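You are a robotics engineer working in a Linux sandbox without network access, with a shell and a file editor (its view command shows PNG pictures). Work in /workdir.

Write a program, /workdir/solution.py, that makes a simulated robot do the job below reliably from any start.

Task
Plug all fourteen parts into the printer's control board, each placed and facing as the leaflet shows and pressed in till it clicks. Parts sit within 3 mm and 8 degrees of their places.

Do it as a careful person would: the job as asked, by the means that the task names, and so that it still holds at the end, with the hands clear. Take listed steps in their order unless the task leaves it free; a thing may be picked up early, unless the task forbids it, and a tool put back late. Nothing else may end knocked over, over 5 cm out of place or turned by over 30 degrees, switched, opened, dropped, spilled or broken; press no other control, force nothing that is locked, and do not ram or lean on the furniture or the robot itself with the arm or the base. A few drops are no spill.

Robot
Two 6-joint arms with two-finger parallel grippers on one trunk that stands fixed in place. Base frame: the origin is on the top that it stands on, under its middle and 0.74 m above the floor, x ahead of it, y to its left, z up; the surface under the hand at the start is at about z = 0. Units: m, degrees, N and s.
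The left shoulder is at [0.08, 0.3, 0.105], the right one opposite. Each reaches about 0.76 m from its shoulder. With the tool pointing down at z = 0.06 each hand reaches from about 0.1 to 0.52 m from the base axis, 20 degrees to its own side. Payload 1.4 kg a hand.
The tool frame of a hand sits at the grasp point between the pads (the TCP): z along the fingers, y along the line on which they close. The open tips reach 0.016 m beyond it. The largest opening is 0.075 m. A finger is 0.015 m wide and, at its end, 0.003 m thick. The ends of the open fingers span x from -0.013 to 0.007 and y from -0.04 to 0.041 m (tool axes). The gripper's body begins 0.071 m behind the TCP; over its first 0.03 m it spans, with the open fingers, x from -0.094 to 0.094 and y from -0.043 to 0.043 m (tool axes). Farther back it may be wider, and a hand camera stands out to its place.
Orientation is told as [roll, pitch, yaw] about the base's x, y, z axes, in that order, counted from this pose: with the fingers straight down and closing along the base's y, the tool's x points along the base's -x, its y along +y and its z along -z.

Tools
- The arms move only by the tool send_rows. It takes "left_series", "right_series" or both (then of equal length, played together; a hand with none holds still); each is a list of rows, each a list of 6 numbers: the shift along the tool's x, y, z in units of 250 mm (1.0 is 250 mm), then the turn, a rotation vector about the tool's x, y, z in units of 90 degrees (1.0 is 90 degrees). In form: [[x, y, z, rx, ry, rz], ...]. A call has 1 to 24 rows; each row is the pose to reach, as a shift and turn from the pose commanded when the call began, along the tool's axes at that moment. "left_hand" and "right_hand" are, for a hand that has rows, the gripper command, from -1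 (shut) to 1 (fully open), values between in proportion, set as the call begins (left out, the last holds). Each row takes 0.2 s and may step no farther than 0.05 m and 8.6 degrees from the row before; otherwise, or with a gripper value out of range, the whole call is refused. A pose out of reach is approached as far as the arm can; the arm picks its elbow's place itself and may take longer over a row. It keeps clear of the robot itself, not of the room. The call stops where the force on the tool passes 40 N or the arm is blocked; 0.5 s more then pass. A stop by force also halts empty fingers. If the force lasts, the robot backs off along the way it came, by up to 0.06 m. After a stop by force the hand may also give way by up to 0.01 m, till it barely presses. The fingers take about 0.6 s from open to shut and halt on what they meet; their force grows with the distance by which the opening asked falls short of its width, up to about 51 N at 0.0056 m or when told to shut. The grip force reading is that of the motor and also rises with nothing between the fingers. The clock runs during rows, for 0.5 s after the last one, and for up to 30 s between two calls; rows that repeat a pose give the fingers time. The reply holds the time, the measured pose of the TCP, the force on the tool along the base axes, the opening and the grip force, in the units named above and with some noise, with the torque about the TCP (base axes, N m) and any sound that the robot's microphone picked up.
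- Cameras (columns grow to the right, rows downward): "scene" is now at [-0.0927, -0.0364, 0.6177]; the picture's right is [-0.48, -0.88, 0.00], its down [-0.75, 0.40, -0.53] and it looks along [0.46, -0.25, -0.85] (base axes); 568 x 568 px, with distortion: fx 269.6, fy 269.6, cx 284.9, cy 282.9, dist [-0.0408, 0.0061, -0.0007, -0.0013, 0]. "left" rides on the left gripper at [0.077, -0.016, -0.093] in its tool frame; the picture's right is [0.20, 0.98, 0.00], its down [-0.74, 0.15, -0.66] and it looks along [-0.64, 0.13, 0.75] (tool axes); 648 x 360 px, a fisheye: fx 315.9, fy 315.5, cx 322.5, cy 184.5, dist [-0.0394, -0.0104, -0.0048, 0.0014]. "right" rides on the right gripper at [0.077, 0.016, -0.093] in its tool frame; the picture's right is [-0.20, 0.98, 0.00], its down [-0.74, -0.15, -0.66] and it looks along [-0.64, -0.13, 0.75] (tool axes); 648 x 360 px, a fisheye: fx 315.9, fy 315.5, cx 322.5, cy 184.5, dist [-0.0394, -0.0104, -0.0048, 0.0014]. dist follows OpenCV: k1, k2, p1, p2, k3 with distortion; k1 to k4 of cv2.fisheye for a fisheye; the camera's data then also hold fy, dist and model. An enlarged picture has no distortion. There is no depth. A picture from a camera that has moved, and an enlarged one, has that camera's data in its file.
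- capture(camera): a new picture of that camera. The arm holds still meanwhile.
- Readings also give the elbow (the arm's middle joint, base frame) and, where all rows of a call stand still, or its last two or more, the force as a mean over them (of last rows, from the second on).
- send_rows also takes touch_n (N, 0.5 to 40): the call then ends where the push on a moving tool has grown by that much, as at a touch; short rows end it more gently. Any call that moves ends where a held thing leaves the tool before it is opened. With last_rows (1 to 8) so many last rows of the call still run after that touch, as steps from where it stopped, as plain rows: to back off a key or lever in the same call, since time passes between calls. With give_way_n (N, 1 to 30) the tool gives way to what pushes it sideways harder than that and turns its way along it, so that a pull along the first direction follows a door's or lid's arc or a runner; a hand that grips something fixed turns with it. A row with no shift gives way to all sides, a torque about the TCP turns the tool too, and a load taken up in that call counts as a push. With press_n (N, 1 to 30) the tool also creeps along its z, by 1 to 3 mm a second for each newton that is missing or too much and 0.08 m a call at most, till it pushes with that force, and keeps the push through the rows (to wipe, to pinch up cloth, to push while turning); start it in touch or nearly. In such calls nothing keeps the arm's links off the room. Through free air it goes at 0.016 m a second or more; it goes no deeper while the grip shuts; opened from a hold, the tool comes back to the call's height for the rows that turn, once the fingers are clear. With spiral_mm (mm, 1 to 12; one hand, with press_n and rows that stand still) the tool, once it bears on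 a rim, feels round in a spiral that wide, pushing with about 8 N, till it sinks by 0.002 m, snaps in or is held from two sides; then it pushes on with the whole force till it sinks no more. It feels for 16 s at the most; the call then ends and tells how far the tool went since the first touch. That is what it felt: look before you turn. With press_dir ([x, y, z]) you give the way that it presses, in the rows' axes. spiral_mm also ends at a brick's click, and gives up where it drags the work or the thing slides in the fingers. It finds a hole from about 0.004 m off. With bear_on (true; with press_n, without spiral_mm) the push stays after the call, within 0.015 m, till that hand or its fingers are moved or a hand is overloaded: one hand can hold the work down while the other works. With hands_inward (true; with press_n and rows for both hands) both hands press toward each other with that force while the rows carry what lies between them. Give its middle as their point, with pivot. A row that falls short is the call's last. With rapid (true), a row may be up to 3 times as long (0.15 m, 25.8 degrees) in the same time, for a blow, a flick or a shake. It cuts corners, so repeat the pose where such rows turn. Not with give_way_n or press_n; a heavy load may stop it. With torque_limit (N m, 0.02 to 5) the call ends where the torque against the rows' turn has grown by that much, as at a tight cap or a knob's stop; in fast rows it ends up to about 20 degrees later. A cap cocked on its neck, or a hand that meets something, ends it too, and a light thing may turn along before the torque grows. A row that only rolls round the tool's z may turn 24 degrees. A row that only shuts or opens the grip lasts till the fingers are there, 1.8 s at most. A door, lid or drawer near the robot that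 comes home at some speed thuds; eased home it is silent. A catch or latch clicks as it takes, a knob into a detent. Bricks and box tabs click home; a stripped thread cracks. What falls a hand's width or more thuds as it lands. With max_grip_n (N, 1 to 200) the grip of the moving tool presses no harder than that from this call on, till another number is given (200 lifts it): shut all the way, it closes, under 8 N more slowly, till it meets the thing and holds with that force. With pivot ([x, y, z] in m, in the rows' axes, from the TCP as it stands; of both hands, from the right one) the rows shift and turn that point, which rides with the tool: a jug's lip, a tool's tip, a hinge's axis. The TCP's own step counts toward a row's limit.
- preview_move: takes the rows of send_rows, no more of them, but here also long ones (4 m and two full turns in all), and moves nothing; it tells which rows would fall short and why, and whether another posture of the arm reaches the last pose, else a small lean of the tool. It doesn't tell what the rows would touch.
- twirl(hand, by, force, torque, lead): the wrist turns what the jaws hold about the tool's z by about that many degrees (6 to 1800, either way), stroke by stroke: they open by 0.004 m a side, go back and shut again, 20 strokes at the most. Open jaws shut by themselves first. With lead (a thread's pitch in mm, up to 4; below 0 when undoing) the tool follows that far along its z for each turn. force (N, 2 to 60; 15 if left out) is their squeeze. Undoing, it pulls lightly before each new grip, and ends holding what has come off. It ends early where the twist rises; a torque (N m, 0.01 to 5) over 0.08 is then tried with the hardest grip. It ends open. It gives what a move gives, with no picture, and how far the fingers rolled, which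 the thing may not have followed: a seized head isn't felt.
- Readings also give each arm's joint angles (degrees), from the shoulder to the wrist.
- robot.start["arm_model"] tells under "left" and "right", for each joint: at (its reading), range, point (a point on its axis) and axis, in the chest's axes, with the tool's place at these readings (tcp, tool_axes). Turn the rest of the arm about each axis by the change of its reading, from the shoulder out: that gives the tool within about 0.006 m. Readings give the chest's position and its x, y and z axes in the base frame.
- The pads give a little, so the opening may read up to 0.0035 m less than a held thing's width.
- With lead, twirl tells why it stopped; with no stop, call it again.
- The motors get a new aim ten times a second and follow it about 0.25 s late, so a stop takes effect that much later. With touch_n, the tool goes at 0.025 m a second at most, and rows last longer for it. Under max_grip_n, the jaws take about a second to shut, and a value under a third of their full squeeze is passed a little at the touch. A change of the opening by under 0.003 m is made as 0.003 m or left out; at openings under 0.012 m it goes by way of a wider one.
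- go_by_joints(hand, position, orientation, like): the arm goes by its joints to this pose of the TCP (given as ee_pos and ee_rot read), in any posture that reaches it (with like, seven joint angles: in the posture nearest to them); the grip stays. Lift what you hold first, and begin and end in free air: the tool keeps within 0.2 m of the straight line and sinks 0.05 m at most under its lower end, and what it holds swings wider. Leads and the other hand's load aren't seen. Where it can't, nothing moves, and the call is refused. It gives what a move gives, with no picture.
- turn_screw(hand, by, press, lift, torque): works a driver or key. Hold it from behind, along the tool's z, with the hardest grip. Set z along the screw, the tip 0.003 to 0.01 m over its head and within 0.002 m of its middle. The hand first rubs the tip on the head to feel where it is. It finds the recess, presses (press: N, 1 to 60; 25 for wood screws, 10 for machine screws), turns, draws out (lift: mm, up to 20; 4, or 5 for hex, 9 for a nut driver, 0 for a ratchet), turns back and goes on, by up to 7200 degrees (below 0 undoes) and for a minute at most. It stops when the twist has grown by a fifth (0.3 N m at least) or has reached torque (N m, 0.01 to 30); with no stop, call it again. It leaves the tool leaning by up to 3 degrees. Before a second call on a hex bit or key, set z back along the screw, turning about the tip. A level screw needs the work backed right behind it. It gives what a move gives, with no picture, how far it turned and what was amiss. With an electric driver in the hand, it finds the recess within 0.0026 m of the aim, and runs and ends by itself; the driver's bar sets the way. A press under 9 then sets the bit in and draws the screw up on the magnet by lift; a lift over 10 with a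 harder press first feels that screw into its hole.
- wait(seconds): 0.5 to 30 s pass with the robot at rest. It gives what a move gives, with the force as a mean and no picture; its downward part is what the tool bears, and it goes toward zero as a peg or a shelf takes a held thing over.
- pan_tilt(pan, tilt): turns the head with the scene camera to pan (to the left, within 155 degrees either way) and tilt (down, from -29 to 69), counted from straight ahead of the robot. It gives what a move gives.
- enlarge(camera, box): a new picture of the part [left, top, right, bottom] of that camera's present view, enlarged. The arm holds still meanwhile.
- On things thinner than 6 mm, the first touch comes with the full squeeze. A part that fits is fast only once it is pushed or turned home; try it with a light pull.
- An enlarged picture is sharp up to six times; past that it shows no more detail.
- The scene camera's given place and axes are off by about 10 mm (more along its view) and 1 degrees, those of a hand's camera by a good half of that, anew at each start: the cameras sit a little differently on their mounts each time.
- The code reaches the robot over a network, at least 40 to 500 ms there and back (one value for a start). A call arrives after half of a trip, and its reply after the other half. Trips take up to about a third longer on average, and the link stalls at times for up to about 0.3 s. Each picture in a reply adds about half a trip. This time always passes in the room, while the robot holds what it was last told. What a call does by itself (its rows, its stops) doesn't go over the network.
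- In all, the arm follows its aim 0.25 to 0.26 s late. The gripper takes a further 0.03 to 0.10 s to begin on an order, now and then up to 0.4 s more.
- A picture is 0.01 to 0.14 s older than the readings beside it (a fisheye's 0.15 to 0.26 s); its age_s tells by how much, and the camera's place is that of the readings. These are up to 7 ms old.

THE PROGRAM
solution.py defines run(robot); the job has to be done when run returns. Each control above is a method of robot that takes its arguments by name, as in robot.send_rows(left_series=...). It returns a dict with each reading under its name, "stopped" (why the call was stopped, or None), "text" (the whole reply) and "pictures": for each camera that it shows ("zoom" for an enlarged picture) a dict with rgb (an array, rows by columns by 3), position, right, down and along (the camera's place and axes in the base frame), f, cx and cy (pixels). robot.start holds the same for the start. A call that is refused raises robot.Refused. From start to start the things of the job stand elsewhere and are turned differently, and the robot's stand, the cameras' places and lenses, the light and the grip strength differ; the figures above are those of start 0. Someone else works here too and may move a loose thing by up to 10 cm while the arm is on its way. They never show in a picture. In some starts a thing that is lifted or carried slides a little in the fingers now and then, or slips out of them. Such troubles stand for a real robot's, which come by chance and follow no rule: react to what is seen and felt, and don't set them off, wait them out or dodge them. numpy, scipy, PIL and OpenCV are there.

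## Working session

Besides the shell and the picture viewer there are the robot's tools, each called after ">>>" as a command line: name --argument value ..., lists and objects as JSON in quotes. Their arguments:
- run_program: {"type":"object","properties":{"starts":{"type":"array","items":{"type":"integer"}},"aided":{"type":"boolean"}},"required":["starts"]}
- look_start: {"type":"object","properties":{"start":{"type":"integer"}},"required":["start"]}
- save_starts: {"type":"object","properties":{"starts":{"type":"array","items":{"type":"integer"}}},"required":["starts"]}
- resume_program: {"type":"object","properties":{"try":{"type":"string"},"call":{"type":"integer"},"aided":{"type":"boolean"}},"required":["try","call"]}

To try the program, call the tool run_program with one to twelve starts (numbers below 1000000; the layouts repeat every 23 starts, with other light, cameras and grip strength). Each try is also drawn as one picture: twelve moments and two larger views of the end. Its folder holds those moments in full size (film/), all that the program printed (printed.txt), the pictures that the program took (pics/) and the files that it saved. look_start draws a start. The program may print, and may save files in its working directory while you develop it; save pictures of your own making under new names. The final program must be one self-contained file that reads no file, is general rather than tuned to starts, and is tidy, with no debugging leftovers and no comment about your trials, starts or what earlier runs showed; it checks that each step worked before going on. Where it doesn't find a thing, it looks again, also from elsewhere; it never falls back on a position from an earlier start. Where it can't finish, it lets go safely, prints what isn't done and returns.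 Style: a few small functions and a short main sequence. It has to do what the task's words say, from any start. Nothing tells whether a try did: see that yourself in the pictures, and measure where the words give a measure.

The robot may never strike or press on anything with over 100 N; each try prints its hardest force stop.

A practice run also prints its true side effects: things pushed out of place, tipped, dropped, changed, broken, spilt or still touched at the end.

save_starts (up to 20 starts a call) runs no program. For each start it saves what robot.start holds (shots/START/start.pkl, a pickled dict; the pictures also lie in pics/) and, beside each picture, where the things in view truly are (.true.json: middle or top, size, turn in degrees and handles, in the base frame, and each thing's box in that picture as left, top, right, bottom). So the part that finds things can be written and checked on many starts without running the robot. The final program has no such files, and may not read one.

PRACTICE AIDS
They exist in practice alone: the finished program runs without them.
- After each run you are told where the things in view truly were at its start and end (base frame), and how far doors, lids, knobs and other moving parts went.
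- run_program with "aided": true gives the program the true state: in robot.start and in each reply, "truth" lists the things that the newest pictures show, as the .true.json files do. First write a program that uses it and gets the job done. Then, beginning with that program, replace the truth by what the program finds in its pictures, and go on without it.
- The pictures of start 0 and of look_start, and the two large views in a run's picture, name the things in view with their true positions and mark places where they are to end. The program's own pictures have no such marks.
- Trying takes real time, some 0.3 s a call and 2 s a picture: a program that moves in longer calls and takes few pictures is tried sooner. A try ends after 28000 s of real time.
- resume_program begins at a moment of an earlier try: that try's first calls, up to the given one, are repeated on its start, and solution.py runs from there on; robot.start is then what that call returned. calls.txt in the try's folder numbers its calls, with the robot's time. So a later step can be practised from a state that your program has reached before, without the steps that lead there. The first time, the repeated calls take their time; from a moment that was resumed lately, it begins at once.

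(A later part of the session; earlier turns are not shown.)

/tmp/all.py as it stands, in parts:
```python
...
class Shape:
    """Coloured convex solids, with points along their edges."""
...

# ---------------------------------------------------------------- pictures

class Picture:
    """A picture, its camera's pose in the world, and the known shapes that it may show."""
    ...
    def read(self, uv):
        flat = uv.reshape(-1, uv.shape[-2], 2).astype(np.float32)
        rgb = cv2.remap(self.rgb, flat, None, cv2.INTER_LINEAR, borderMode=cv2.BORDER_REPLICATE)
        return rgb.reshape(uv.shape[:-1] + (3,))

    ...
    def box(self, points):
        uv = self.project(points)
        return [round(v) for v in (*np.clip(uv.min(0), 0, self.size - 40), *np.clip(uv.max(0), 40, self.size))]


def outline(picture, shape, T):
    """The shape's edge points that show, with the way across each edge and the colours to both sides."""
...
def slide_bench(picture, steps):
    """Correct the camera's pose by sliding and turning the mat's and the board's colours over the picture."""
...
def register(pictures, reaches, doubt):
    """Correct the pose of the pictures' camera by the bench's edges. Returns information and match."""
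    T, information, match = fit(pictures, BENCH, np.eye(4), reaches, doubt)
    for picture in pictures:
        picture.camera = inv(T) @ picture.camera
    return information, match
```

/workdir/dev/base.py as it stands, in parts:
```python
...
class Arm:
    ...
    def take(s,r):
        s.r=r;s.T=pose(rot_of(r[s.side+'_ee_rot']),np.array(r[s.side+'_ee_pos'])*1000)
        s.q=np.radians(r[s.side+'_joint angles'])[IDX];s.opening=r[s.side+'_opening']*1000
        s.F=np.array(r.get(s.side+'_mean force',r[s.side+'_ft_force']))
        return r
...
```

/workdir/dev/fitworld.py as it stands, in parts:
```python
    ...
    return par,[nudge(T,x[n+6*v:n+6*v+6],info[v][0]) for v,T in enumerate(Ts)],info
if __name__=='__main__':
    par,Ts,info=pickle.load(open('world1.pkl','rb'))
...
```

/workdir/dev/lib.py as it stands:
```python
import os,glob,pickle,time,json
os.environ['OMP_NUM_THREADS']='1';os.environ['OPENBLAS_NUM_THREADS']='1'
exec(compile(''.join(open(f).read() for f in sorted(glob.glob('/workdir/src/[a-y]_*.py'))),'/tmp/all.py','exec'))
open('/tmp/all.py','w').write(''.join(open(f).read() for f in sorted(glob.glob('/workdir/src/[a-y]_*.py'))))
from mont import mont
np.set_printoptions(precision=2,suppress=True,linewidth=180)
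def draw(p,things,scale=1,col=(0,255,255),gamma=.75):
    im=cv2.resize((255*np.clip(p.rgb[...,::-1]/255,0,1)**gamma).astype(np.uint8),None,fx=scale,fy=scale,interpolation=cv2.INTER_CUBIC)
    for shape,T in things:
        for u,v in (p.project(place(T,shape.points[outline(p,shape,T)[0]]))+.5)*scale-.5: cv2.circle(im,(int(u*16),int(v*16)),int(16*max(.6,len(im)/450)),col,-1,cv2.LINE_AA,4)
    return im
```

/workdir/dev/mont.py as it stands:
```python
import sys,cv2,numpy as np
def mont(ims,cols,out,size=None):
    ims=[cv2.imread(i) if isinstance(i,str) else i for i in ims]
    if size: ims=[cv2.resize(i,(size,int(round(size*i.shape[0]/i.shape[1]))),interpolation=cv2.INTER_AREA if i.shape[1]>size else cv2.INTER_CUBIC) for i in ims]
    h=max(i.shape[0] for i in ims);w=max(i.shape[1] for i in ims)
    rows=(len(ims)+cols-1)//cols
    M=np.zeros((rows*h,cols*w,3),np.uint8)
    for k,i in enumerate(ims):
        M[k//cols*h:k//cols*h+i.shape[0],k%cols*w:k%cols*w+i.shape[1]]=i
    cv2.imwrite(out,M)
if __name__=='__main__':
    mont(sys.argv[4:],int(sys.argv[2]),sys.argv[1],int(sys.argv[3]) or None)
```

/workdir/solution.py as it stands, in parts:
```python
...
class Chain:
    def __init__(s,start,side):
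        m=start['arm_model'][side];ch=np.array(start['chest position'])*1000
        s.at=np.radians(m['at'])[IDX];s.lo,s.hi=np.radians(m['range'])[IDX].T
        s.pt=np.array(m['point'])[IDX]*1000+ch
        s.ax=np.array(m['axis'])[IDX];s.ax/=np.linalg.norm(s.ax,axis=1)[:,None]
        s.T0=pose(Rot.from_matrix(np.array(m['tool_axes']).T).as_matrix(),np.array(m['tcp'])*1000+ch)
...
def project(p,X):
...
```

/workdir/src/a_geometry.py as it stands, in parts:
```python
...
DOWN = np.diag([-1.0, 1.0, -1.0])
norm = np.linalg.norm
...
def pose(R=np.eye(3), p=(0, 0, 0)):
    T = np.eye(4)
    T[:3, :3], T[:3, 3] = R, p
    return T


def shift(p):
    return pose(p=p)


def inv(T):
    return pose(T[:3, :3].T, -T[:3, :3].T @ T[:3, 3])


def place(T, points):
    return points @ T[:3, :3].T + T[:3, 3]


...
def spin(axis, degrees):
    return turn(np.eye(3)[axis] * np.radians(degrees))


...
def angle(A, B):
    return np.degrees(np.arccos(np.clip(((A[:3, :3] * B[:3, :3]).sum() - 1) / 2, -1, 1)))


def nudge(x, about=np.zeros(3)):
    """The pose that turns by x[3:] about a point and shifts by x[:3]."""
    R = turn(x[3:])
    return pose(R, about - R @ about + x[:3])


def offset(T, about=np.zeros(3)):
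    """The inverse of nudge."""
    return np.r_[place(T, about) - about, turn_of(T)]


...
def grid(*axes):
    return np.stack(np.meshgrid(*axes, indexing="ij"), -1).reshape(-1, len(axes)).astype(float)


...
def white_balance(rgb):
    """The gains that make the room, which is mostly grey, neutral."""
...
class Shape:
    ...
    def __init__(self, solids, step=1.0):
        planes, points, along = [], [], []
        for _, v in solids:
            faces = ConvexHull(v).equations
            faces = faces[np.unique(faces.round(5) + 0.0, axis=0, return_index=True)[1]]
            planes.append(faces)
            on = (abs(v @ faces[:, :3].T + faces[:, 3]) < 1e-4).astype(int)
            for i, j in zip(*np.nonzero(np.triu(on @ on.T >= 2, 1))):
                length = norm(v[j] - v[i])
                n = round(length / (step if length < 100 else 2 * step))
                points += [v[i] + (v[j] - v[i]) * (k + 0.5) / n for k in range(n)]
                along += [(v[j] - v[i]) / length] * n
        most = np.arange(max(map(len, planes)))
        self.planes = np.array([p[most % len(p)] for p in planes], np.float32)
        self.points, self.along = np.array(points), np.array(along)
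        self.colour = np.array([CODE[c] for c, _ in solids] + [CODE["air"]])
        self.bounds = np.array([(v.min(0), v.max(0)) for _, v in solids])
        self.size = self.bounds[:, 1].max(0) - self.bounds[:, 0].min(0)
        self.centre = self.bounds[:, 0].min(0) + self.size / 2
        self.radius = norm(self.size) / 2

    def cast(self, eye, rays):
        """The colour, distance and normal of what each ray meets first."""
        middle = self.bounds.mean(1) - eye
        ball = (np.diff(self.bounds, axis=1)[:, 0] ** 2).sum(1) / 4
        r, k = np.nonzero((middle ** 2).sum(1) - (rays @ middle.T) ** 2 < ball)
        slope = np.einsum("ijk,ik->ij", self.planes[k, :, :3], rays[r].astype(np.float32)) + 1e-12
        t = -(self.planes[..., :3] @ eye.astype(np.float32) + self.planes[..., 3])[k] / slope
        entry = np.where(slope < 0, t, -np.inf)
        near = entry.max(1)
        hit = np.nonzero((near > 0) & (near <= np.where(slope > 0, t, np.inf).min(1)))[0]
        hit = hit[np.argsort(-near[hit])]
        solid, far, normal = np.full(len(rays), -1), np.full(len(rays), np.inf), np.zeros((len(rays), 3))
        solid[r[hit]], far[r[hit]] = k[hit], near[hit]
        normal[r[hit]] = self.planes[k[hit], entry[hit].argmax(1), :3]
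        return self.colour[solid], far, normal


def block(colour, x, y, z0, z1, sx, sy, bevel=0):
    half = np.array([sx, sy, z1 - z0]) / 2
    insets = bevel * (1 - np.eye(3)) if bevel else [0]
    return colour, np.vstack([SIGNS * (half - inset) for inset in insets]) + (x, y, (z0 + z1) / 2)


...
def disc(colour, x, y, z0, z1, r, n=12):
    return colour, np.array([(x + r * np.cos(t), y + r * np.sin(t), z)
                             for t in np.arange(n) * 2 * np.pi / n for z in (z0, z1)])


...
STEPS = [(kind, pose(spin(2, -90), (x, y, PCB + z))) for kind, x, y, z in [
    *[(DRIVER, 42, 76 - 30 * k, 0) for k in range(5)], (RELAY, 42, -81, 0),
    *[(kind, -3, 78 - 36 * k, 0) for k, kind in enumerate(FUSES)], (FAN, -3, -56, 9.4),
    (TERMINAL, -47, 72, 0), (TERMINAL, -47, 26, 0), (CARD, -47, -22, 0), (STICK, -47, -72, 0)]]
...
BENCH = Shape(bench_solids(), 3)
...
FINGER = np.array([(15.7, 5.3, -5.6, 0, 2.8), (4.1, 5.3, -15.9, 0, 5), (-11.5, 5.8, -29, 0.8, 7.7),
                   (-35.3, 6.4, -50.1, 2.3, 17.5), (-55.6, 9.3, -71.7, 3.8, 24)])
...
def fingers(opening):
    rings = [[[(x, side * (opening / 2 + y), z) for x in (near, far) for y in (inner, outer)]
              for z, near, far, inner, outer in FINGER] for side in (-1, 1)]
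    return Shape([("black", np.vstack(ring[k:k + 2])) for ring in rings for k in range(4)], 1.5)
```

```bash
cd /workdir; cat > src/c_room.py <<'E'


# ---------------------------------------------------------------- keeping clear

def hand_points():
    """Points on the hand: x, y, z, and the side to which each goes as the fingers open."""
    points = []
    for level in (15.7, 13, 10, 7, 4, 0, -4, -8, -12, -18, -24, -30, -36, -46, -55):
        _, near, far, inner, outer = (np.interp(-level, -FINGER[:, 0], column) for column in FINGER.T)
        points += [(x, side * y, level, side) for x, y, side in grid(np.linspace(near, far, 6), (inner, outer), (-1, 1))]
    return np.vstack([points, grid(np.linspace(-96, 96, 13), np.linspace(-45, 45, 5), (-69,), (0,)),
                      grid((80, 118), (-40, 0, 40), (-86, -130), (0,)),
                      grid((-90, -44, 0), (-42, 0, 42), (-100, -135, -170, -205), (0,))])


HAND = hand_points()
SPOT = np.array([500, 900])


class Room:
    """Height maps of the bench, the parts, the leaflets, the trays and the robot's stand."""

    def __init__(self, origin, parts):
        stand = [disc("grey", 0, 0, 0, 20, 55), disc("grey", 0, 0, 0, 700, 30)]
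        for y in (-300, 300):
            stand += [block("grey", 60, y, 0, 22, 76, 204), disc("grey", 65, y, 0, 150, 45)]
        trays = [block("grey", 200, y, 0, 62, 370, 250) for y in (-620, 620)]
        solids = [v - origin for _, v in stand] + [v for _, v in trays]
        solids += [place(T, v) for shape, T in [(BENCH, np.eye(4)), *parts] for v in shape.corners]
        self.height = np.zeros(2 * SPOT, np.float32)
        self.height[:] = np.maximum(np.arange(2 * SPOT[0]) - SPOT[0] - 212, 0)[:, None] * 1.4
        for v in sorted(solids, key=lambda v: v[:, 2].max()):
            hull = cv2.convexHull(np.rint(v[:, 1::-1] + SPOT[::-1]).astype(np.int32))
            cv2.fillConvexPoly(self.height, hull, float(v[:, 2].max()))
        self.origin, self.parts, self.maps = origin, parts, {}

    def under(self, points, margin):
        """The greatest height within a margin of each point; with a margin below 0, the least."""
        if margin not in self.maps:
            grow = cv2.dilate if margin > 0 else cv2.erode
            self.maps[margin] = grow(self.height, np.ones((2 * abs(margin) + 1,) * 2, np.uint8))
        cell = np.clip(np.rint(points[..., :2]).astype(int) + SPOT, 0, 2 * SPOT - 1)
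        return self.maps[margin][cell[..., 0], cell[..., 1]]

    def above(self, poses, points, margin):
        """How far these points stay above everything, at each of the poses."""
        world = points @ poses[..., :3, :3].swapaxes(-1, -2) + poses[..., None, :3, 3]
        return (world[..., 2] - self.under(world, margin)).min(-1)

    def clearance(self, tools, opening, margin):
        points = HAND[:, :3] + np.multiply.outer(np.multiply.outer(opening, HAND[:, 3]), (0, 0.5, 0))
        return self.above(tools, points, margin)

    def hides(self, eyes, target):
        """Whether anything stands between each eye and the target."""
        rays = target + (eyes - target)[:, None] * np.linspace(0.05, 1, 60)[:, None]
        return (rays[..., 2] < self.under(rays, 1)).any(1)
E
cat > src/d_arm.py <<'E'


# ---------------------------------------------------------------- arms

# Each joint's place on the link before it, its axis, how far it is used, and its dead band.
JOINTS = [((0, 0, 0), 2), ((20, 0, 105), 1), ((0, 0, 264), 1), ((245, 0, 60), 1), ((74, 0, 0), 2), ((0, 0, 0), 0)]
LOW, HIGH = np.radians([(-140, -84, -84, -85, -84, -114), (140, 114, 80, 85, 84, 114)])
FRICTION = np.radians([0.35, 1.0, -0.9, 0.6, 0.6, 0.55])
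FLANGE = pose(spin(1, 90), (166.3, 0, -44))
DEGREE = np.radians(1)
# How large the errors may be of the foot, the joints' zeros, their sag and the camera's mount.
DOUBTS = np.r_[[30, 30, 8], np.repeat([1.5, 2], [3, 6]) * DEGREE, np.array([0.01, 0.5, 0.5, 1, 1, 1]) * DEGREE,
               np.repeat([4, 0.6 * DEGREE], 3)]


def links(q):
    T, frames = np.eye(4), []
    for (at, axis), a in zip(JOINTS, np.moveaxis(q, -1, 0)):
        M, i, j = np.zeros(np.shape(a) + (4, 4)) + shift(at), (axis + 1) % 3, (axis + 2) % 3
        M[..., i, i], M[..., j, j], M[..., j, i], M[..., i, j] = np.cos(a), np.cos(a), np.sin(a), -np.sin(a)
        T = T @ M
        frames.append(T)
    return frames


def forward(q):
    return links(q)[-1] @ FLANGE


@np.errstate(invalid="ignore")
def backward(T):
    """The joint angles for each pose of the tool, NaN where it is too far."""
    W = np.moveaxis(T @ inv(FLANGE), (-2, -1), (0, 1))
    q1 = np.arctan2(W[1, 3], W[0, 3])
    out, side = np.cos(q1) * W[0] + np.sin(q1) * W[1], np.cos(q1) * W[1] - np.sin(q1) * W[0]
    pitch = np.arctan2(-W[2, 0], out[0])
    x, z = out[3] - 20 - 74 * np.cos(pitch), W[2, 3] - 105 + 74 * np.sin(pitch)
    span, upper, fore = np.hypot(x, z), 264, np.hypot(245, 60)
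    q2 = np.arctan2(x, z) - np.arccos((span ** 2 + upper ** 2 - fore ** 2) / (2 * span * upper))
    q3 = np.arccos((span ** 2 - upper ** 2 - fore ** 2) / (2 * upper * fore)) - np.arctan2(245, 60)
    return np.stack([q1, q2, q3, pitch - q2 - q3, np.arcsin(side[0]), np.arctan2(-side[2], side[1])], -1)


def slack(q, errors):
    """How far each joint truly is from its reading: its zero, and its sag under the hand's weight."""
    frames = links(q)
    weight = (frames[-1] @ FLANGE @ [-40, 0, -100, 1])[..., :3]
    levers = [np.cross(T[..., :3, axis], weight - T[..., :3, 3])[..., 2] for T, (_, axis) in zip(frames, JOINTS)]
    return errors[6:12] - errors[12:18] * np.stack(levers, -1) / 100


def raised(q, degrees):
    """The posture with the forearm lifted, the hand's slope kept as far as the wrist allows."""
    return q + [0, 0, -degrees * DEGREE, np.clip(HIGH[3] - q[3], 0, degrees * DEGREE), 0, 0]


def steps(postures):
    """The postures of the rows that lead through the given ones."""
    rows = []
    for a, b in zip(postures, postures[1:]):
        fine = np.linspace(a, b, 21)
        T = forward(fine)
        size = max(max(norm(A[:3, 3] - B[:3, 3]) / 40, angle(A, B) / 7.5) for A, B in zip(T, T[1:]))
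        rows += list(np.linspace(a, b, int(size * 20) + 2)[1:])
    return np.array(rows)


class Hitch(Exception):
    """A step didn't work, so look again."""


class Arm:
    """One arm, with a model of how its readings differ from where it truly is."""

    def __init__(self, robot, side, origin):
        self.robot, self.side = robot, side
        self.base = shift((60, 300 if side == "left" else -300, 0))
        self.foot, self.errors, self.sightings = shift(-origin) @ self.base, np.zeros(len(DOUBTS)), []
        self.note(robot.start)
        self.aim, self.load = self.q, np.zeros((1, 3))
        self.gains = white_balance(robot.start["pictures"][side]["rgb"])
        self.mount = inv(self.base @ forward(self.q)) @ Picture(robot.start["pictures"][side], 1).told

    def note(self, reply):
        roll, pitch, yaw = reply[self.side + "_ee_rot"]
        T = pose(spin(2, yaw) @ spin(1, pitch) @ spin(0, roll) @ DOWN, np.array(reply[self.side + "_ee_pos"]) * 1000)
        self.q, self.opening = backward(inv(self.base) @ T), reply[self.side + "_opening"] * 1000
        return reply

    def tool(self, q=None, errors=None):
        """Where the tool truly is at these readings."""
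        q, errors = self.q if q is None else q, self.errors if errors is None else errors
        return self.foot @ nudge(errors[:6]) @ forward(q + slack(q, errors))

    def lens(self, errors=None):
        """The camera's pose on the tool."""
        return nudge((self.errors if errors is None else errors)[18:]) @ self.mount

    def solve(self, T):
        """The readings that put the tool at each pose, NaN where there are none."""
        q = backward(inv(self.foot @ nudge(self.errors[:6])) @ T)
        q = q - slack(q - slack(q, self.errors), self.errors)
        return np.where(((q > LOW) & (q < HIGH)).all(-1, keepdims=True), q, np.nan)

    def picture(self, things, around=None):
        """A picture of the hand's camera, enlarged around some points if any are given."""
        if around is None:
            data = self.robot.capture(camera=self.side)["pictures"][self.side]
        else:
            wide = Picture(self.robot.start["pictures"][self.side], 1, self.tool() @ self.lens())
            data = self.robot.enlarge(camera=self.side, box=wide.box(around))["pictures"]["zoom"]
        picture = Picture(data, self.gains)
        self.q = backward(inv(self.base) @ picture.told @ inv(self.mount))
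        picture.camera = self.tool() @ self.lens()
        picture.things = [(BENCH, np.eye(4)), (fingers(round(self.opening)), self.tool()), *things]
        return picture

    def learn(self, picture, information):
        """Refit the model to all pictures in which the bench showed where the camera was."""
        spread = np.linalg.inv(information / 10 + np.eye(6) / 1e4) + np.diag(np.repeat([0.3, 0.1 * DEGREE], 3) ** 2)
        self.sightings.append((self.q, inv(picture.camera), np.linalg.inv(np.linalg.cholesky(spread))))
        q, seen, weights = map(np.array, zip(*self.sightings))

        def misfit(x):
            misses = [offset(T, BENCH.centre) for T in self.tool(q, x * DOUBTS) @ self.lens(x * DOUBTS) @ seen]
            return np.r_[np.einsum("ijk,ik->ij", weights, misses).ravel(), x]

        self.errors = least_squares(misfit, self.errors / DOUBTS, loss="soft_l1", f_scale=2, max_nfev=20).x * DOUBTS

    def send(self, postures, opening=None, **options):
        """Send the postures as rows."""
        if np.isnan(postures).any():
            raise Hitch("out of reach")
        if opening is not None:
            options[self.side + "_hand"] = float(np.clip(opening / 37.5 - 1, -1, 1))
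        for k in range(0, len(postures), 24):
            moves = inv(forward(self.aim)) @ forward(np.array(postures[k:k + 24]))
            options[self.side + "_series"] = [(offset(T) / np.repeat([250, np.pi / 2], 3)).tolist() for T in moves]
            reply = self.note(self.robot.send_rows(**options))
            self.aim = postures[k:k + 24][-1]
            if reply["stopped"] or abs(self.q - self.aim).max() > 5 * DEGREE:
                self.aim = self.q
                break
        return reply

    def line(self, T, pace):
        """The postures along the straight way from the present aim to a pose."""
        start = self.tool(self.aim)
        move = offset(inv(start) @ T)
        shares = np.linspace(0, 1, int(max(norm(move[:3]) / pace, norm(move[3:]) / DEGREE / 4)) + 2)[1:]
        return self.solve(np.array([start @ nudge(move * share) for share in shares]))
E
python3 - <<'E'
import re
s=open('/workdir/src/a_geometry.py').read()
s=s.replace("""        self.bounds = np.array([(v.min(0), v.max(0)) for _, v in solids])
""","""        self.corners = [v for _, v in solids]
        self.bounds = np.array([(v.min(0), v.max(0)) for v in self.corners])
""")
open('/workdir/src/a_geometry.py','w').write(s)
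E
cd dev; cat > t3.py <<'E'
from lib import *
class R: pass
for s in (0,11):
    r=R();r.start=pickle.load(open(f'../shots/{s}/start.pkl','rb'));o=np.array([258,-350,0.])
    for side in('left','right'):
        a=Arm(r,side,o);print(np.degrees(a.q),r.start[side+'_joint angles'],a.mount[:3,3],np.degrees(a.solve(a.tool())))
t=time.time();room=Room(o,STEPS);print(time.time()-t);room.under(np.zeros(3),20);print(time.time()-t)
cv2.imwrite('/tmp/a.png',cv2.applyColorMap(np.clip(room.height[150:850,300:1700][::-1,::-1]*4,0,255).astype(np.uint8),cv2.COLORMAP_TURBO))
print(len(HAND),len(BENCH.points),len(BENCH.bounds))
E
python3 t3.py
```

```text
[ -0.52  24.67 -13.78  79.3   -0.6   -0.92] [0.5, 24.7, 0.0, 76.2, 79.3, 89.4, 0.9] [ 77.13 -15.24 -92.68] [ -0.52  24.67 -13.78  79.3   -0.6   -0.92]
[  0.48  25.38 -16.42  81.63   0.61   0.68] [0.5, 25.4, 0.0, 73.6, 81.7, 89.4, 0.7] [ 77.83  16.6  -92.72] [  0.48  25.38 -16.42  81.63   0.61   0.68]
[ -0.61  24.74 -13.66  79.02  -0.6   -0.71] [0.6, 24.8, 0.0, 76.3, 79.1, 89.4, 0.7] [ 76.39 -15.74 -93.11] [ -0.61  24.74 -13.66  79.02  -0.6   -0.71]
[-58.59   2.01  12.76  76.1   -0.64 -58.09] [-58.6, 1.9, 0.0, 102.8, 76.1, 90.6, -58.1] [ 77.38  17.19 -92.65] [-58.59   2.01  12.76  76.1   -0.64 -58.09]
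0.008946418762207031
0.02326798439025879
473 6782 123
```

View /tmp/a.png

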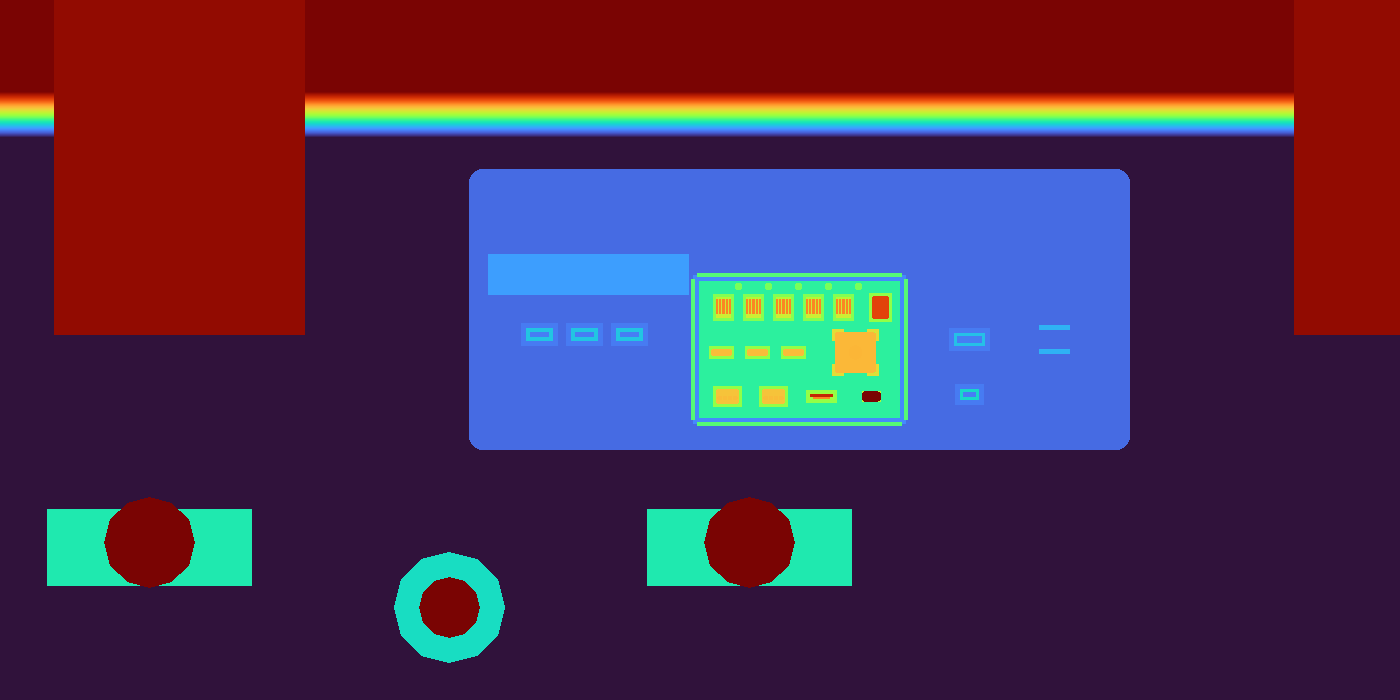

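```bash
cd /workdir; python3 - <<'E'
s=open('/workdir/src/d_arm.py').read()
s=s.replace('''    """The posture with the forearm lifted, the hand's slope kept as far as the wrist allows."""
    return q + [0, 0, -degrees * DEGREE, np.clip(HIGH[3] - q[3], 0, degrees * DEGREE), 0, 0]
''','''    """The posture with the forearm lifted, the hand's slope kept as far as the wrist allows."""
    lift = degrees * DEGREE
    elbow = np.clip(q[2] + 50 * DEGREE, 0, lift)
    return q + [0, (elbow - lift) / 2, -elbow, np.clip(HIGH[3] - q[3], 0, (lift + elbow) / 2), 0, 0]
''')
s+='''
    def travel(self, room, goal, opening=None):
        """Go to a posture, lifted on the way as far as is needed to keep the hand and its load clear."""
        def cost(way):
            tools = self.tool(way)
            clear = np.minimum(room.clearance(tools, 75, 15), room.above(tools, self.load, 15))
            return len(way) + np.clip(20 - clear, 0, 50).sum()

        ways = [steps([self.aim, *[raised(self.aim, lift)] * 2, *[raised(goal, lift)] * 2, goal])
                for lift in (3, 6, 10, 15, 22, 30)]
        reply = self.send(min([steps([self.aim, goal]), *ways], key=cost), opening)
        if reply["stopped"] or abs(self.q - goal).max() > 5 * DEGREE:
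            raise Hitch(f"the arm didn't get there ({reply['stopped']})")

    def views(self, room, target, away):
        """The postures from which the camera sees a point that far beyond the fingers, and the camera's places."""
        tools = shift(target) @ LOOKS @ shift((0, 0, -away))
        q, eyes = self.solve(tools), (tools @ self.lens())[:, :3, 3]
        ok = np.nonzero(np.isfinite(q[:, 0]))[0]
        ok = ok[(room.clearance(tools[ok], 75, 8) > 10) & ~room.hides(eyes[ok], target)]
        return q[ok], eyes[ok]
'''
s=s.replace('''

def links(q):''','''LOOKS = np.array([pose(spin(2, yaw) @ spin(1, lean) @ spin(0, roll) @ DOWN)
                  for yaw, lean, roll in grid(range(0, 360, 15), range(-40, 31, 10), range(-40, 41, 20))])


def links(q):''')
open('/workdir/src/d_arm.py','w').write(s)
E
cat > dev/x1.py <<'E'


def calibrate(arm, origin):
    room = Room(origin, [(Shape([block("grey", 40, 0, 0, 55, 300, 700)]), np.eye(4))])
    options = np.vstack([arm.views(room, np.array([x, y, 30.0]), 90)[0] for x, y in grid((-30, 40), (-100, 0, 100))])
    options = options[(arm.tool(options) @ arm.lens())[:, 2, 2] < -0.6]
    chosen = [options[norm(options - [options[:, 0].mean(), 0, 0, 1.4, 0, 0], axis=1).argmin()]]
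    while len(chosen) < 9:
        chosen.append(options[norm((options[:, None] - chosen) * [1, 1, 1, 1, 1, 0.6], axis=2).min(1).argmax()])
    while chosen:
        k = np.argmin([abs(q - arm.q).max() for q in chosen]) if arm.sightings else 0
        arm.travel(room, chosen.pop(k), 75)
        picture = arm.picture([])
        before = picture.camera
        if len(arm.sightings) < 2:
            slide_bench(picture, (15, 5))
        information, match = register([picture], (12, 8, 5, 3, 2, 1), (15, 4))
        t = time.time()
        arm.learn(picture, information)
        print(np.degrees(arm.q).round(), 'match %.2f' % match, 'miss', show6(before @ inv(picture.camera)), 'after', show6(arm.tool() @ arm.lens() @ inv(picture.camera)), round(time.time() - t, 1))
        cv2.imwrite(f'cal{len(arm.sightings)}.jpg', draw(picture, picture.things, 2))
    print((arm.errors / np.where(DOUBTS > 1, 1, DEGREE)).reshape(4, 6))


import time
np.set_printoptions(precision=2, suppress=True, linewidth=180)
def show6(T):
    x = offset(T, BENCH.centre); return np.r_[x[:3], np.degrees(x[3:])].round(1)
def draw(p,things,scale=1,col=(0,255,255),gamma=.75):
    im=cv2.resize((255*np.clip(p.rgb[...,::-1]/255,0,1)**gamma).astype(np.uint8),None,fx=scale,fy=scale,interpolation=cv2.INTER_CUBIC)
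    q=p.things;p.things=[]
    for shape,T in things:
        for u,v in (p.project(place(T,shape.points[outline(p,shape,T)[0]]))+.5)*scale-.5: cv2.circle(im,(int(u*16),int(v*16)),int(16*max(.6,len(im)/700)),col,-1,cv2.LINE_AA,4)
    p.things=q
    return im
def wig(amps): return np.repeat(np.array(amps) * (-1) ** np.arange(len(amps)), 2)
def run(robot):
    scene = robot.start["pictures"]["scene"]
    picture = Picture(scene, white_balance(scene["rgb"]))
    picture.camera = shift((-280, 260, 0)) @ picture.told
    slide_bench(picture, (45, 15, 5))
    origin = (picture.told @ inv(picture.camera))[:3, 3] * [1, 1, 0]
    arm = Arm(robot, "right", origin)
    calibrate(arm, origin)
    print('time', arm.send([arm.aim])['time'])
    room = Room(origin, [])
    settle = np.r_[wig(np.linspace(1.6, .6, 10)), 0]
    for T in (pose(DOWN, (-20, 0, 95)), pose(spin(2, 100) @ spin(1, 35) @ DOWN, (-40, 170, 90))):
        q = arm.solve(T); arm.travel(room, q, 0); G = shift((0, 0, -30)) @ T
        V = dict(a=(1.2, 4, [1.1, .9, .7]), b=(1.4, 4, [1.3, 1.1, .9, .7, .5]), c=(1.0, 4, [1, .8, .6]), d=(1.2, 4, []), e=(.8, 4, [.8, .7, .6]), ff=None)
        for name, v in V.items():
            E = []; E0 = []
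            for k in range(3):
                arm.send(np.r_[arm.line(T, 15), q + settle[:, None] * FRICTION]); E0.append(arm.tool()[:3, 3] - T[:3, 3]); arm.aim = arm.q
                if v is None:
                    path = arm.line(G, 4); s = np.clip((path[-1] - arm.aim) / abs(FRICTION) * 3, -1, 1) * abs(FRICTION)
                    arm.send(np.r_[path, path[-1:]] + s)
                else:
                    path = arm.line(G, v[1]); w = np.r_[wig([v[0]] * ((len(path) + 1) // 2) + v[2]), 0]
                    arm.send(path[np.minimum(np.arange(len(w)), len(path) - 1)] + w[:, None] * FRICTION)
                E.append(arm.tool()[:3, 3] - G[:3, 3])
            print(name, 'hover', np.mean(E0, 0), np.std(E0, 0), 'down', *E)
    # touch the mat with the shut tips
    for xy in ((130, 0), (-60, -260)):
        T = pose(DOWN, (*xy, 8 + 15.7 + 10)); arm.travel(room, arm.solve(shift((0, 0, 30)) @ T), 0)
        arm.send(np.r_[arm.line(T, 10), arm.solve(T) + settle[:, None] * FRICTION]); arm.aim = arm.q
        for dz in range(4, 30, 3):
            q = arm.solve(shift((0, 0, -dz)) @ T); r = arm.send(q + np.r_[wig([1.1, 1.1, .8, .6]), 0][:, None] * FRICTION)
            print(dz, arm.tool()[:3, 3] - [*xy, 23.7], r['right_ft_force'], r['right_ft_torque'], np.degrees(arm.aim - arm.q), r['stopped'])
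        arm.send(arm.line(T, 10)); arm.send(arm.solve(T) + settle[:, None] * FRICTION); arm.aim = arm.q
        arm.send(arm.line(shift((0, 0, -8)) @ T, 4))
        for n in (10, 25):
            t0 = arm.send([arm.aim])['time']
            r = arm.send([arm.aim] * 10, press_n=n); print('press', n, r['time'] - t0, arm.tool()[:3, 3] - [*xy, 23.7], r['text'][:900])
            r = arm.note(robot.wait(seconds=.5)); print('after', arm.tool()[:3, 3] - [*xy, 23.7], r['right_ft_force'])
        arm.aim = arm.q
        arm.send(np.r_[arm.line(shift((0, 0, 30)) @ T, 10), arm.solve(shift((0, 0, 30)) @ T) + settle[:, None] * FRICTION]); print('aim error', arm.tool()[:3, 3] - T[:3, 3] - [0, 0, 30], np.degrees(arm.aim - arm.q)); arm.aim = arm.q
E
cat src/[a-y]_*.py dev/x1.py > solution.py
```

```text
(no output)
```

>>> run_program --starts '[1,3]'

```text
start 1: the program crashed; ended at 0 s after 0 calls; force stops 0; side effects: none; picture: runs/012_start1/film.png
truly, at the start (base frame, m): stepper driver middle [0.288, -0.04, 0.016], turned 102.0 degrees; stepper driver middle [0.3, -0.095, 0.018], turned -168.0 degrees; stepper driver middle [0.237, -0.153, 0.016], turned 165.0 degrees; stepper driver middle [0.241, -0.482, 0.016], turned 24.0 degrees; stepper driver middle [0.271, -0.156, 0.02], turned 99.0 degrees; red blade fuse middle [0.43, -0.168, 0.011], turned -112.0 degrees; blue blade fuse middle [0.374, -0.085, 0.011], turned -145.0 degrees; yellow blade fuse middle [0.404, -0.324, 0.011], turned 43.0 degrees; terminal block middle [0.112, -0.248, 0.007], turned 86.0 degrees; terminal block middle [0.211, -0.074, 0.015], turned -122.0 degrees; heater relay middle [0.279, -0.559, 0.016], turned -125.0 degrees; wireless card middle [0.268, -0.52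, 0.027], turned -90.0 degrees; firmware stick middle [0.213, -0.52, 0.031], turned -90.0 degrees; board fan middle [0.268, -0.605, 0.02], turned -90.0 degrees; drop off tray middle [0.458, 0.27, 0.03], turned -90.0 degrees; electronics board middle [0.298, -0.35, 0.01], turned -90.0 degrees
truly, at the end (base frame, m): stepper driver middle [0.288, -0.04, 0.016], turned 102.0 degrees; stepper driver middle [0.3, -0.095, 0.018], turned -168.0 degrees; stepper driver middle [0.237, -0.153, 0.016], turned 165.0 degrees; stepper driver middle [0.241, -0.482, 0.016], turned 24.0 degrees; stepper driver middle [0.271, -0.156, 0.02], turned 99.0 degrees; red blade fuse middle [0.43, -0.168, 0.011], turned -112.0 degrees; blue blade fuse middle [0.374, -0.085, 0.011], turned -145.0 degrees; yellow blade fuse middle [0.404, -0.324, 0.011], turned 43.0 degrees; terminal block middle [0.112, -0.248, 0.007], turned 86.0 degrees; terminal block middle [0.211, -0.074, 0.015], turned -122.0 degrees; heater relay middle [0.279, -0.559, 0.016], turned -125.0 degrees; wireless card middle [0.268, -0.52, 0.027], turned -90.0 degrees; firmware stick middle [0.213, -0.52, 0.031], turned -90.0 degrees; board fan middle [0.268, -0.605, 0.02], turned -90.0 degrees; drop off tray middle [0.458, 0.27, 0.03], turned -90.0 degrees; electronics board middle [0.298, -0.35, 0.01], turned -90.0 degrees
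solution.py:756: RuntimeWarning: Mean of empty slice.
  chosen = [options[norm(options - [options[:, 0].mean(), 0, 0, 1.4, 0, 0], axis=1).argmin()]]
  ret = ret.dtype.type(ret / rcount)
Traceback (most recent call last):
  File "solution.py", line 793, in run
    calibrate(arm, origin)
    ~~~~~~~~~^^^^^^^^^^^^^
  File "solution.py", line 756, in calibrate
    chosen = [options[norm(options - [options[:, 0].mean(), 0, 0, 1.4, 0, 0], axis=1).argmin()]]
                      ~~~~~~~~~~~~~~~~~~~~~~~~~~~~~~~~~~~~~~~~~~~~~~~~~~~~~~~~~~~~~~~~~~~~~~^^
ValueError: attempt to get argmin of an empty sequence

start 3: the program crashed; ended at 0 s after 0 calls; force stops 0; side effects: none; picture: runs/012_start3/film.png
truly, at the start (base frame, m): stepper driver middle [0.179, 0.155, 0.016], turned 116.0 degrees; stepper driver middle [0.389, 0.143, 0.016], turned -101.0 degrees; stepper driver middle [0.406, -0.09, 0.016], turned -141.0 degrees; stepper driver middle [0.42, 0.021, 0.016], turned 60.0 degrees; stepper driver middle [0.373, -0.151, 0.016], turned -140.0 degrees; red blade fuse middle [0.361, -0.068, 0.011], turned -12.0 degrees; blue blade fuse middle [0.301, 0.136, 0.011], turned -167.0 degrees; yellow blade fuse middle [0.28, -0.022, 0.011], turned -18.0 degrees; terminal block middle [0.118, -0.187, 0.007], turned 36.0 degrees; terminal block middle [0.144, -0.253, 0.007], turned 18.0 degrees; heater relay middle [0.372, -0.289, 0.016], turned -47.0 degrees; wireless card middle [0.268, -0.32, 0.027], turned -90.0 degrees; firmware stick middle [0.213, -0.32, 0.031], turned -90.0 degrees; board fan middle [0.268, -0.405, 0.02], turned -90.0 degrees; site model leaflet middle [0.572, -0.375, 0.133], turned -90.0 degrees; drop off tray middle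 [0.458, 0.47, 0.03], turned -90.0 degrees
truly, at the end (base frame, m): stepper driver middle [0.179, 0.155, 0.016], turned 116.0 degrees; stepper driver middle [0.389, 0.143, 0.016], turned -101.0 degrees; stepper driver middle [0.406, -0.09, 0.016], turned -141.0 degrees; stepper driver middle [0.42, 0.021, 0.016], turned 60.0 degrees; stepper driver middle [0.373, -0.151, 0.016], turned -140.0 degrees; red blade fuse middle [0.361, -0.068, 0.011], turned -12.0 degrees; blue blade fuse middle [0.301, 0.136, 0.011], turned -167.0 degrees; yellow blade fuse middle [0.28, -0.022, 0.011], turned -18.0 degrees; terminal block middle [0.118, -0.187, 0.007], turned 36.0 degrees; terminal block middle [0.144, -0.253, 0.007], turned 18.0 degrees; heater relay middle [0.372, -0.289, 0.016], turned -47.0 degrees; wireless card middle [0.268, -0.32, 0.027], turned -90.0 degrees; firmware stick middle [0.213, -0.32, 0.031], turned -90.0 degrees; board fan middle [0.268, -0.405, 0.02], turned -90.0 degrees; site model leaflet middle [0.572, -0.375, 0.133], turned -90.0 degrees; drop off tray middle [0.458, 0.47, 0.03], turned -90.0 degrees
solution.py:756: RuntimeWarning: Mean of empty slice.
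  chosen = [options[norm(options - [options[:, 0].mean(), 0, 0, 1.4, 0, 0], axis=1).argmin()]]
  ret = ret.dtype.type(ret / rcount)
Traceback (most recent call last):
  File "solution.py", line 793, in run
    calibrate(arm, origin)
    ~~~~~~~~~^^^^^^^^^^^^^
  File "solution.py", line 756, in calibrate
    chosen = [options[norm(options - [options[:, 0].mean(), 0, 0, 1.4, 0, 0], axis=1).argmin()]]
                      ~~~~~~~~~~~~~~~~~~~~~~~~~~~~~~~~~~~~~~~~~~~~~~~~~~~~~~~~~~~~~~~~~~~~~~^^
ValueError: attempt to get argmin of an empty sequence
```

```bash
cd /workdir; cat > dev/mock.py <<'E'
"""Kinematic stand-in: python3 mock.py START [file]; pictures are the start's, with the camera's place updated."""
import os,sys,pickle,copy
os.environ['OMP_NUM_THREADS']='1';os.environ['OPENBLAS_NUM_THREADS']='1'
import numpy as np
from scipy.spatial.transform import Rotation as Rot
DOWN=np.diag([-1.,1,-1])
def P(R,p): T=np.eye(4);T[:3,:3]=R;T[:3,3]=p;return T
class Mock:
    class Refused(Exception): pass
    def __init__(s,n):
        s.start=pickle.load(open(f'/workdir/shots/{n}/start.pkl','rb'));s.t=0;s.calls=0;s.pics=0
        s.T={h:P(Rot.from_euler('xyz',s.start[h+'_ee_rot'],degrees=True).as_matrix()@DOWN,s.start[h+'_ee_pos']) for h in('left','right')};s.op=dict(left=.075,right=.075)
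        s.X={h:np.linalg.inv(s.T[h])@P(np.array([p['right'],p['down'],p['along']]).T,p['position']) for h,p in s.start['pictures'].items() if h in s.T}
    def reply(s):
        r=dict(s.start,time=s.t,pictures={},text='mock',stopped=None);s.calls+=1
        for h,T in s.T.items(): r[h+'_ee_pos']=list(T[:3,3]);r[h+'_ee_rot']=list(Rot.from_matrix(T[:3,:3]@DOWN).as_euler('xyz',degrees=True));r[h+'_opening']=s.op[h]
        return r
    def send_rows(s,**k):
        for h in s.T:
            if h+'_series' in k:
                rows=k[h+'_series'];assert 1<=len(rows)<=24,len(rows);last=np.eye(4)
                for r in rows:
                    M=P(Rot.from_rotvec(np.array(r[3:])*np.pi/2).as_matrix(),np.array(r[:3])/4);D=np.linalg.inv(last)@M;last=M
                    if np.linalg.norm(D[:3,3])>.05 or Rot.from_matrix(D[:3,:3]).magnitude()>.15: raise s.Refused('step')
                s.T[h]=s.T[h]@last;s.t+=.2*len(rows)+.7
                if h+'_hand' in k: s.op[h]=(k[h+'_hand']+1)*.0375
        return s.reply()
    def wait(s,seconds): s.t+=seconds;return s.reply()
    def pan_tilt(s,pan,tilt): return s.reply()
    def preview_move(s,**k): return s.reply()
    def pic(s,c):
        p=dict(s.start['pictures'][c]);s.pics+=1
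        if c in s.T: C=s.T[c]@s.X[c];p.update(position=list(C[:3,3]),right=list(C[:3,0]),down=list(C[:3,1]),along=list(C[:3,2]))
        return p
    def capture(s,camera): return dict(pictures={camera:s.pic(camera)})
    def enlarge(s,camera,box): assert box[2]>box[0] and box[3]>box[1];return dict(pictures={'zoom':s.pic(camera)})
if __name__=='__main__':
    import runpy;f=os.path.abspath(sys.argv[2] if len(sys.argv)>2 else '/workdir/solution.py');os.makedirs('/tmp/mock',exist_ok=True);os.chdir('/tmp/mock')
    g=runpy.run_path(f);G=g['run'].__globals__;G['slide_bench0']=G['slide_bench']
    G['slide_bench']=lambda p,s:None if p.fisheye else G['slide_bench0'](p,s)
    G['register']=lambda p,r,d:(np.diag([1e3]*3+[1e7]*3),.5)
    m=Mock(int(sys.argv[1]));g['run'](m);print('mock time',m.t,'calls',m.calls,'pics',m.pics)
E
sed -i 's/np.array(\[x, y, 30.0\]), 90)/np.array([x, y, 56.0]), 65)/' dev/x1.py; cat src/[a-y]_*.py dev/x1.py > solution.py; python3 dev/mock.py 1 | cut -c1-150 | grep -v '^[0-9]* \[' | head -40
```

```text
[-14.  12.   5.  83.   0.   1.] match 0.50 miss [0. 0. 0. 0. 0. 0.] after [0. 0. 0. 0. 0. 0.] 0.0
[-80.   6.  22.  78.  37. -25.] match 0.50 miss [-0. -0.  0.  0.  0.  0.] after [-0. -0.  0.  0.  0.  0.] 0.0
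[ -29.  -44.   49.   62.   -4. -107.] match 0.50 miss [-0. -0.  0.  0.  0.  0.] after [-0. -0.  0.  0.  0.  0.] 0.0
[  38.   -0.   22.   84.  -16. -108.] match 0.50 miss [-0.  0.  0.  0.  0.  0.] after [-0.  0.  0.  0.  0.  0.] 0.0
[ 62. -42.  61.  52. -41. -57.] match 0.50 miss [-0.  0.  0.  0.  0.  0.] after [-0.  0.  0.  0.  0.  0.] 0.0
[ 61.   8.  28.  85. -33.  18.] match 0.50 miss [-0.  0.  0.  0.  0.  0.] after [-0.  0.  0.  0.  0.  0.] 0.0
[  1. -63.  62.  51.  -0.  91.] match 0.50 miss [0. 0. 0. 0. 0. 0.] after [0. 0. 0. 0. 0. 0.] 0.0
[-72.  14.  20.  85.  35. 106.] match 0.50 miss [ 0. -0.  0.  0.  0.  0.] after [ 0. -0.  0.  0.  0.  0.] 0.0
[-96. -59.  65.  56.  36.  71.] match 0.50 miss [-0. -0.  0.  0.  0.  0.] after [-0. -0.  0.  0.  0.  0.] 0.0
[[0. 0. 0. 0. 0. 0.]
time 36.0
a hover [-0. -0.  0.] [0. 0. 0.] down [-0.  0.  0.] [ 0.  0. -0.] [ 0.  0. -0.]
b hover [-0.  0. -0.] [0. 0. 0.] down [-0.  0.  0.] [ 0.  0. -0.] [ 0.  0. -0.]
c hover [-0.  0. -0.] [0. 0. 0.] down [-0.  0.  0.] [ 0.  0. -0.] [ 0.  0. -0.]
d hover [-0.  0. -0.] [0. 0. 0.] down [-0.  0.  0.] [ 0.  0. -0.] [ 0.  0. -0.]
e hover [-0.  0. -0.] [0. 0. 0.] down [-0.  0.  0.] [ 0.  0. -0.] [ 0.  0. -0.]
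ff hover [-0.  0. -0.] [0. 0. 0.] down [-2.9   0.76 -6.25] [-2.9   0.76 -6.25] [-2.9   0.76 -6.25]
a hover [-0. -0. -0.] [0. 0. 0.] down [ 0.  0. -0.] [-0. -0.  0.] [ 0. -0.  0.]
b hover [-0. -0.  0.] [0. 0. 0.] down [ 0. -0.  0.] [ 0. -0. -0.] [ 0. -0. -0.]
c hover [-0. -0. -0.] [0. 0. 0.] down [-0.  0.  0.] [-0. -0.  0.] [ 0. -0.  0.]
d hover [-0. -0. -0.] [0. 0. 0.] down [ 0. -0. -0.] [ 0. -0. -0.] [ 0. -0.  0.]
e hover [-0. -0. -0.] [0. 0. 0.] down [ 0. -0.  0.] [ 0. -0.  0.] [ 0. -0.  0.]
ff hover [-0. -0.  0.] [0. 0. 0.] down [-1.68 -3.35 -5.21] [-1.68 -3.35 -5.21] [-1.68 -3.35 -5.21]
press 10 2.6999999999999886 [ 0. -0.  2.] mock
after [ 0. -0.  2.] [-0.2, 0.0, -0.4]
press 25 2.6999999999999886 [ 0. -0.  2.] mock
after [ 0. -0.  2.] [-0.2, 0.0, -0.4]
aim error [-0.  0. -0.] [-0.  0. -0.  0.  0. -0.]
press 10 2.6999999999999886 [-0.  0.  2.] mock
after [-0.  0.  2.] [-0.2, 0.0, -0.4]
press 25 2.6999999999999886 [-0.  0.  2.] mock
after [-0.  0.  2.] [-0.2, 0.0, -0.4]
aim error [0. 0. 0.] [ 0. -0.  0. -0. -0.  0.]
mock time 473.6999999999998 calls 131 pics 9
```

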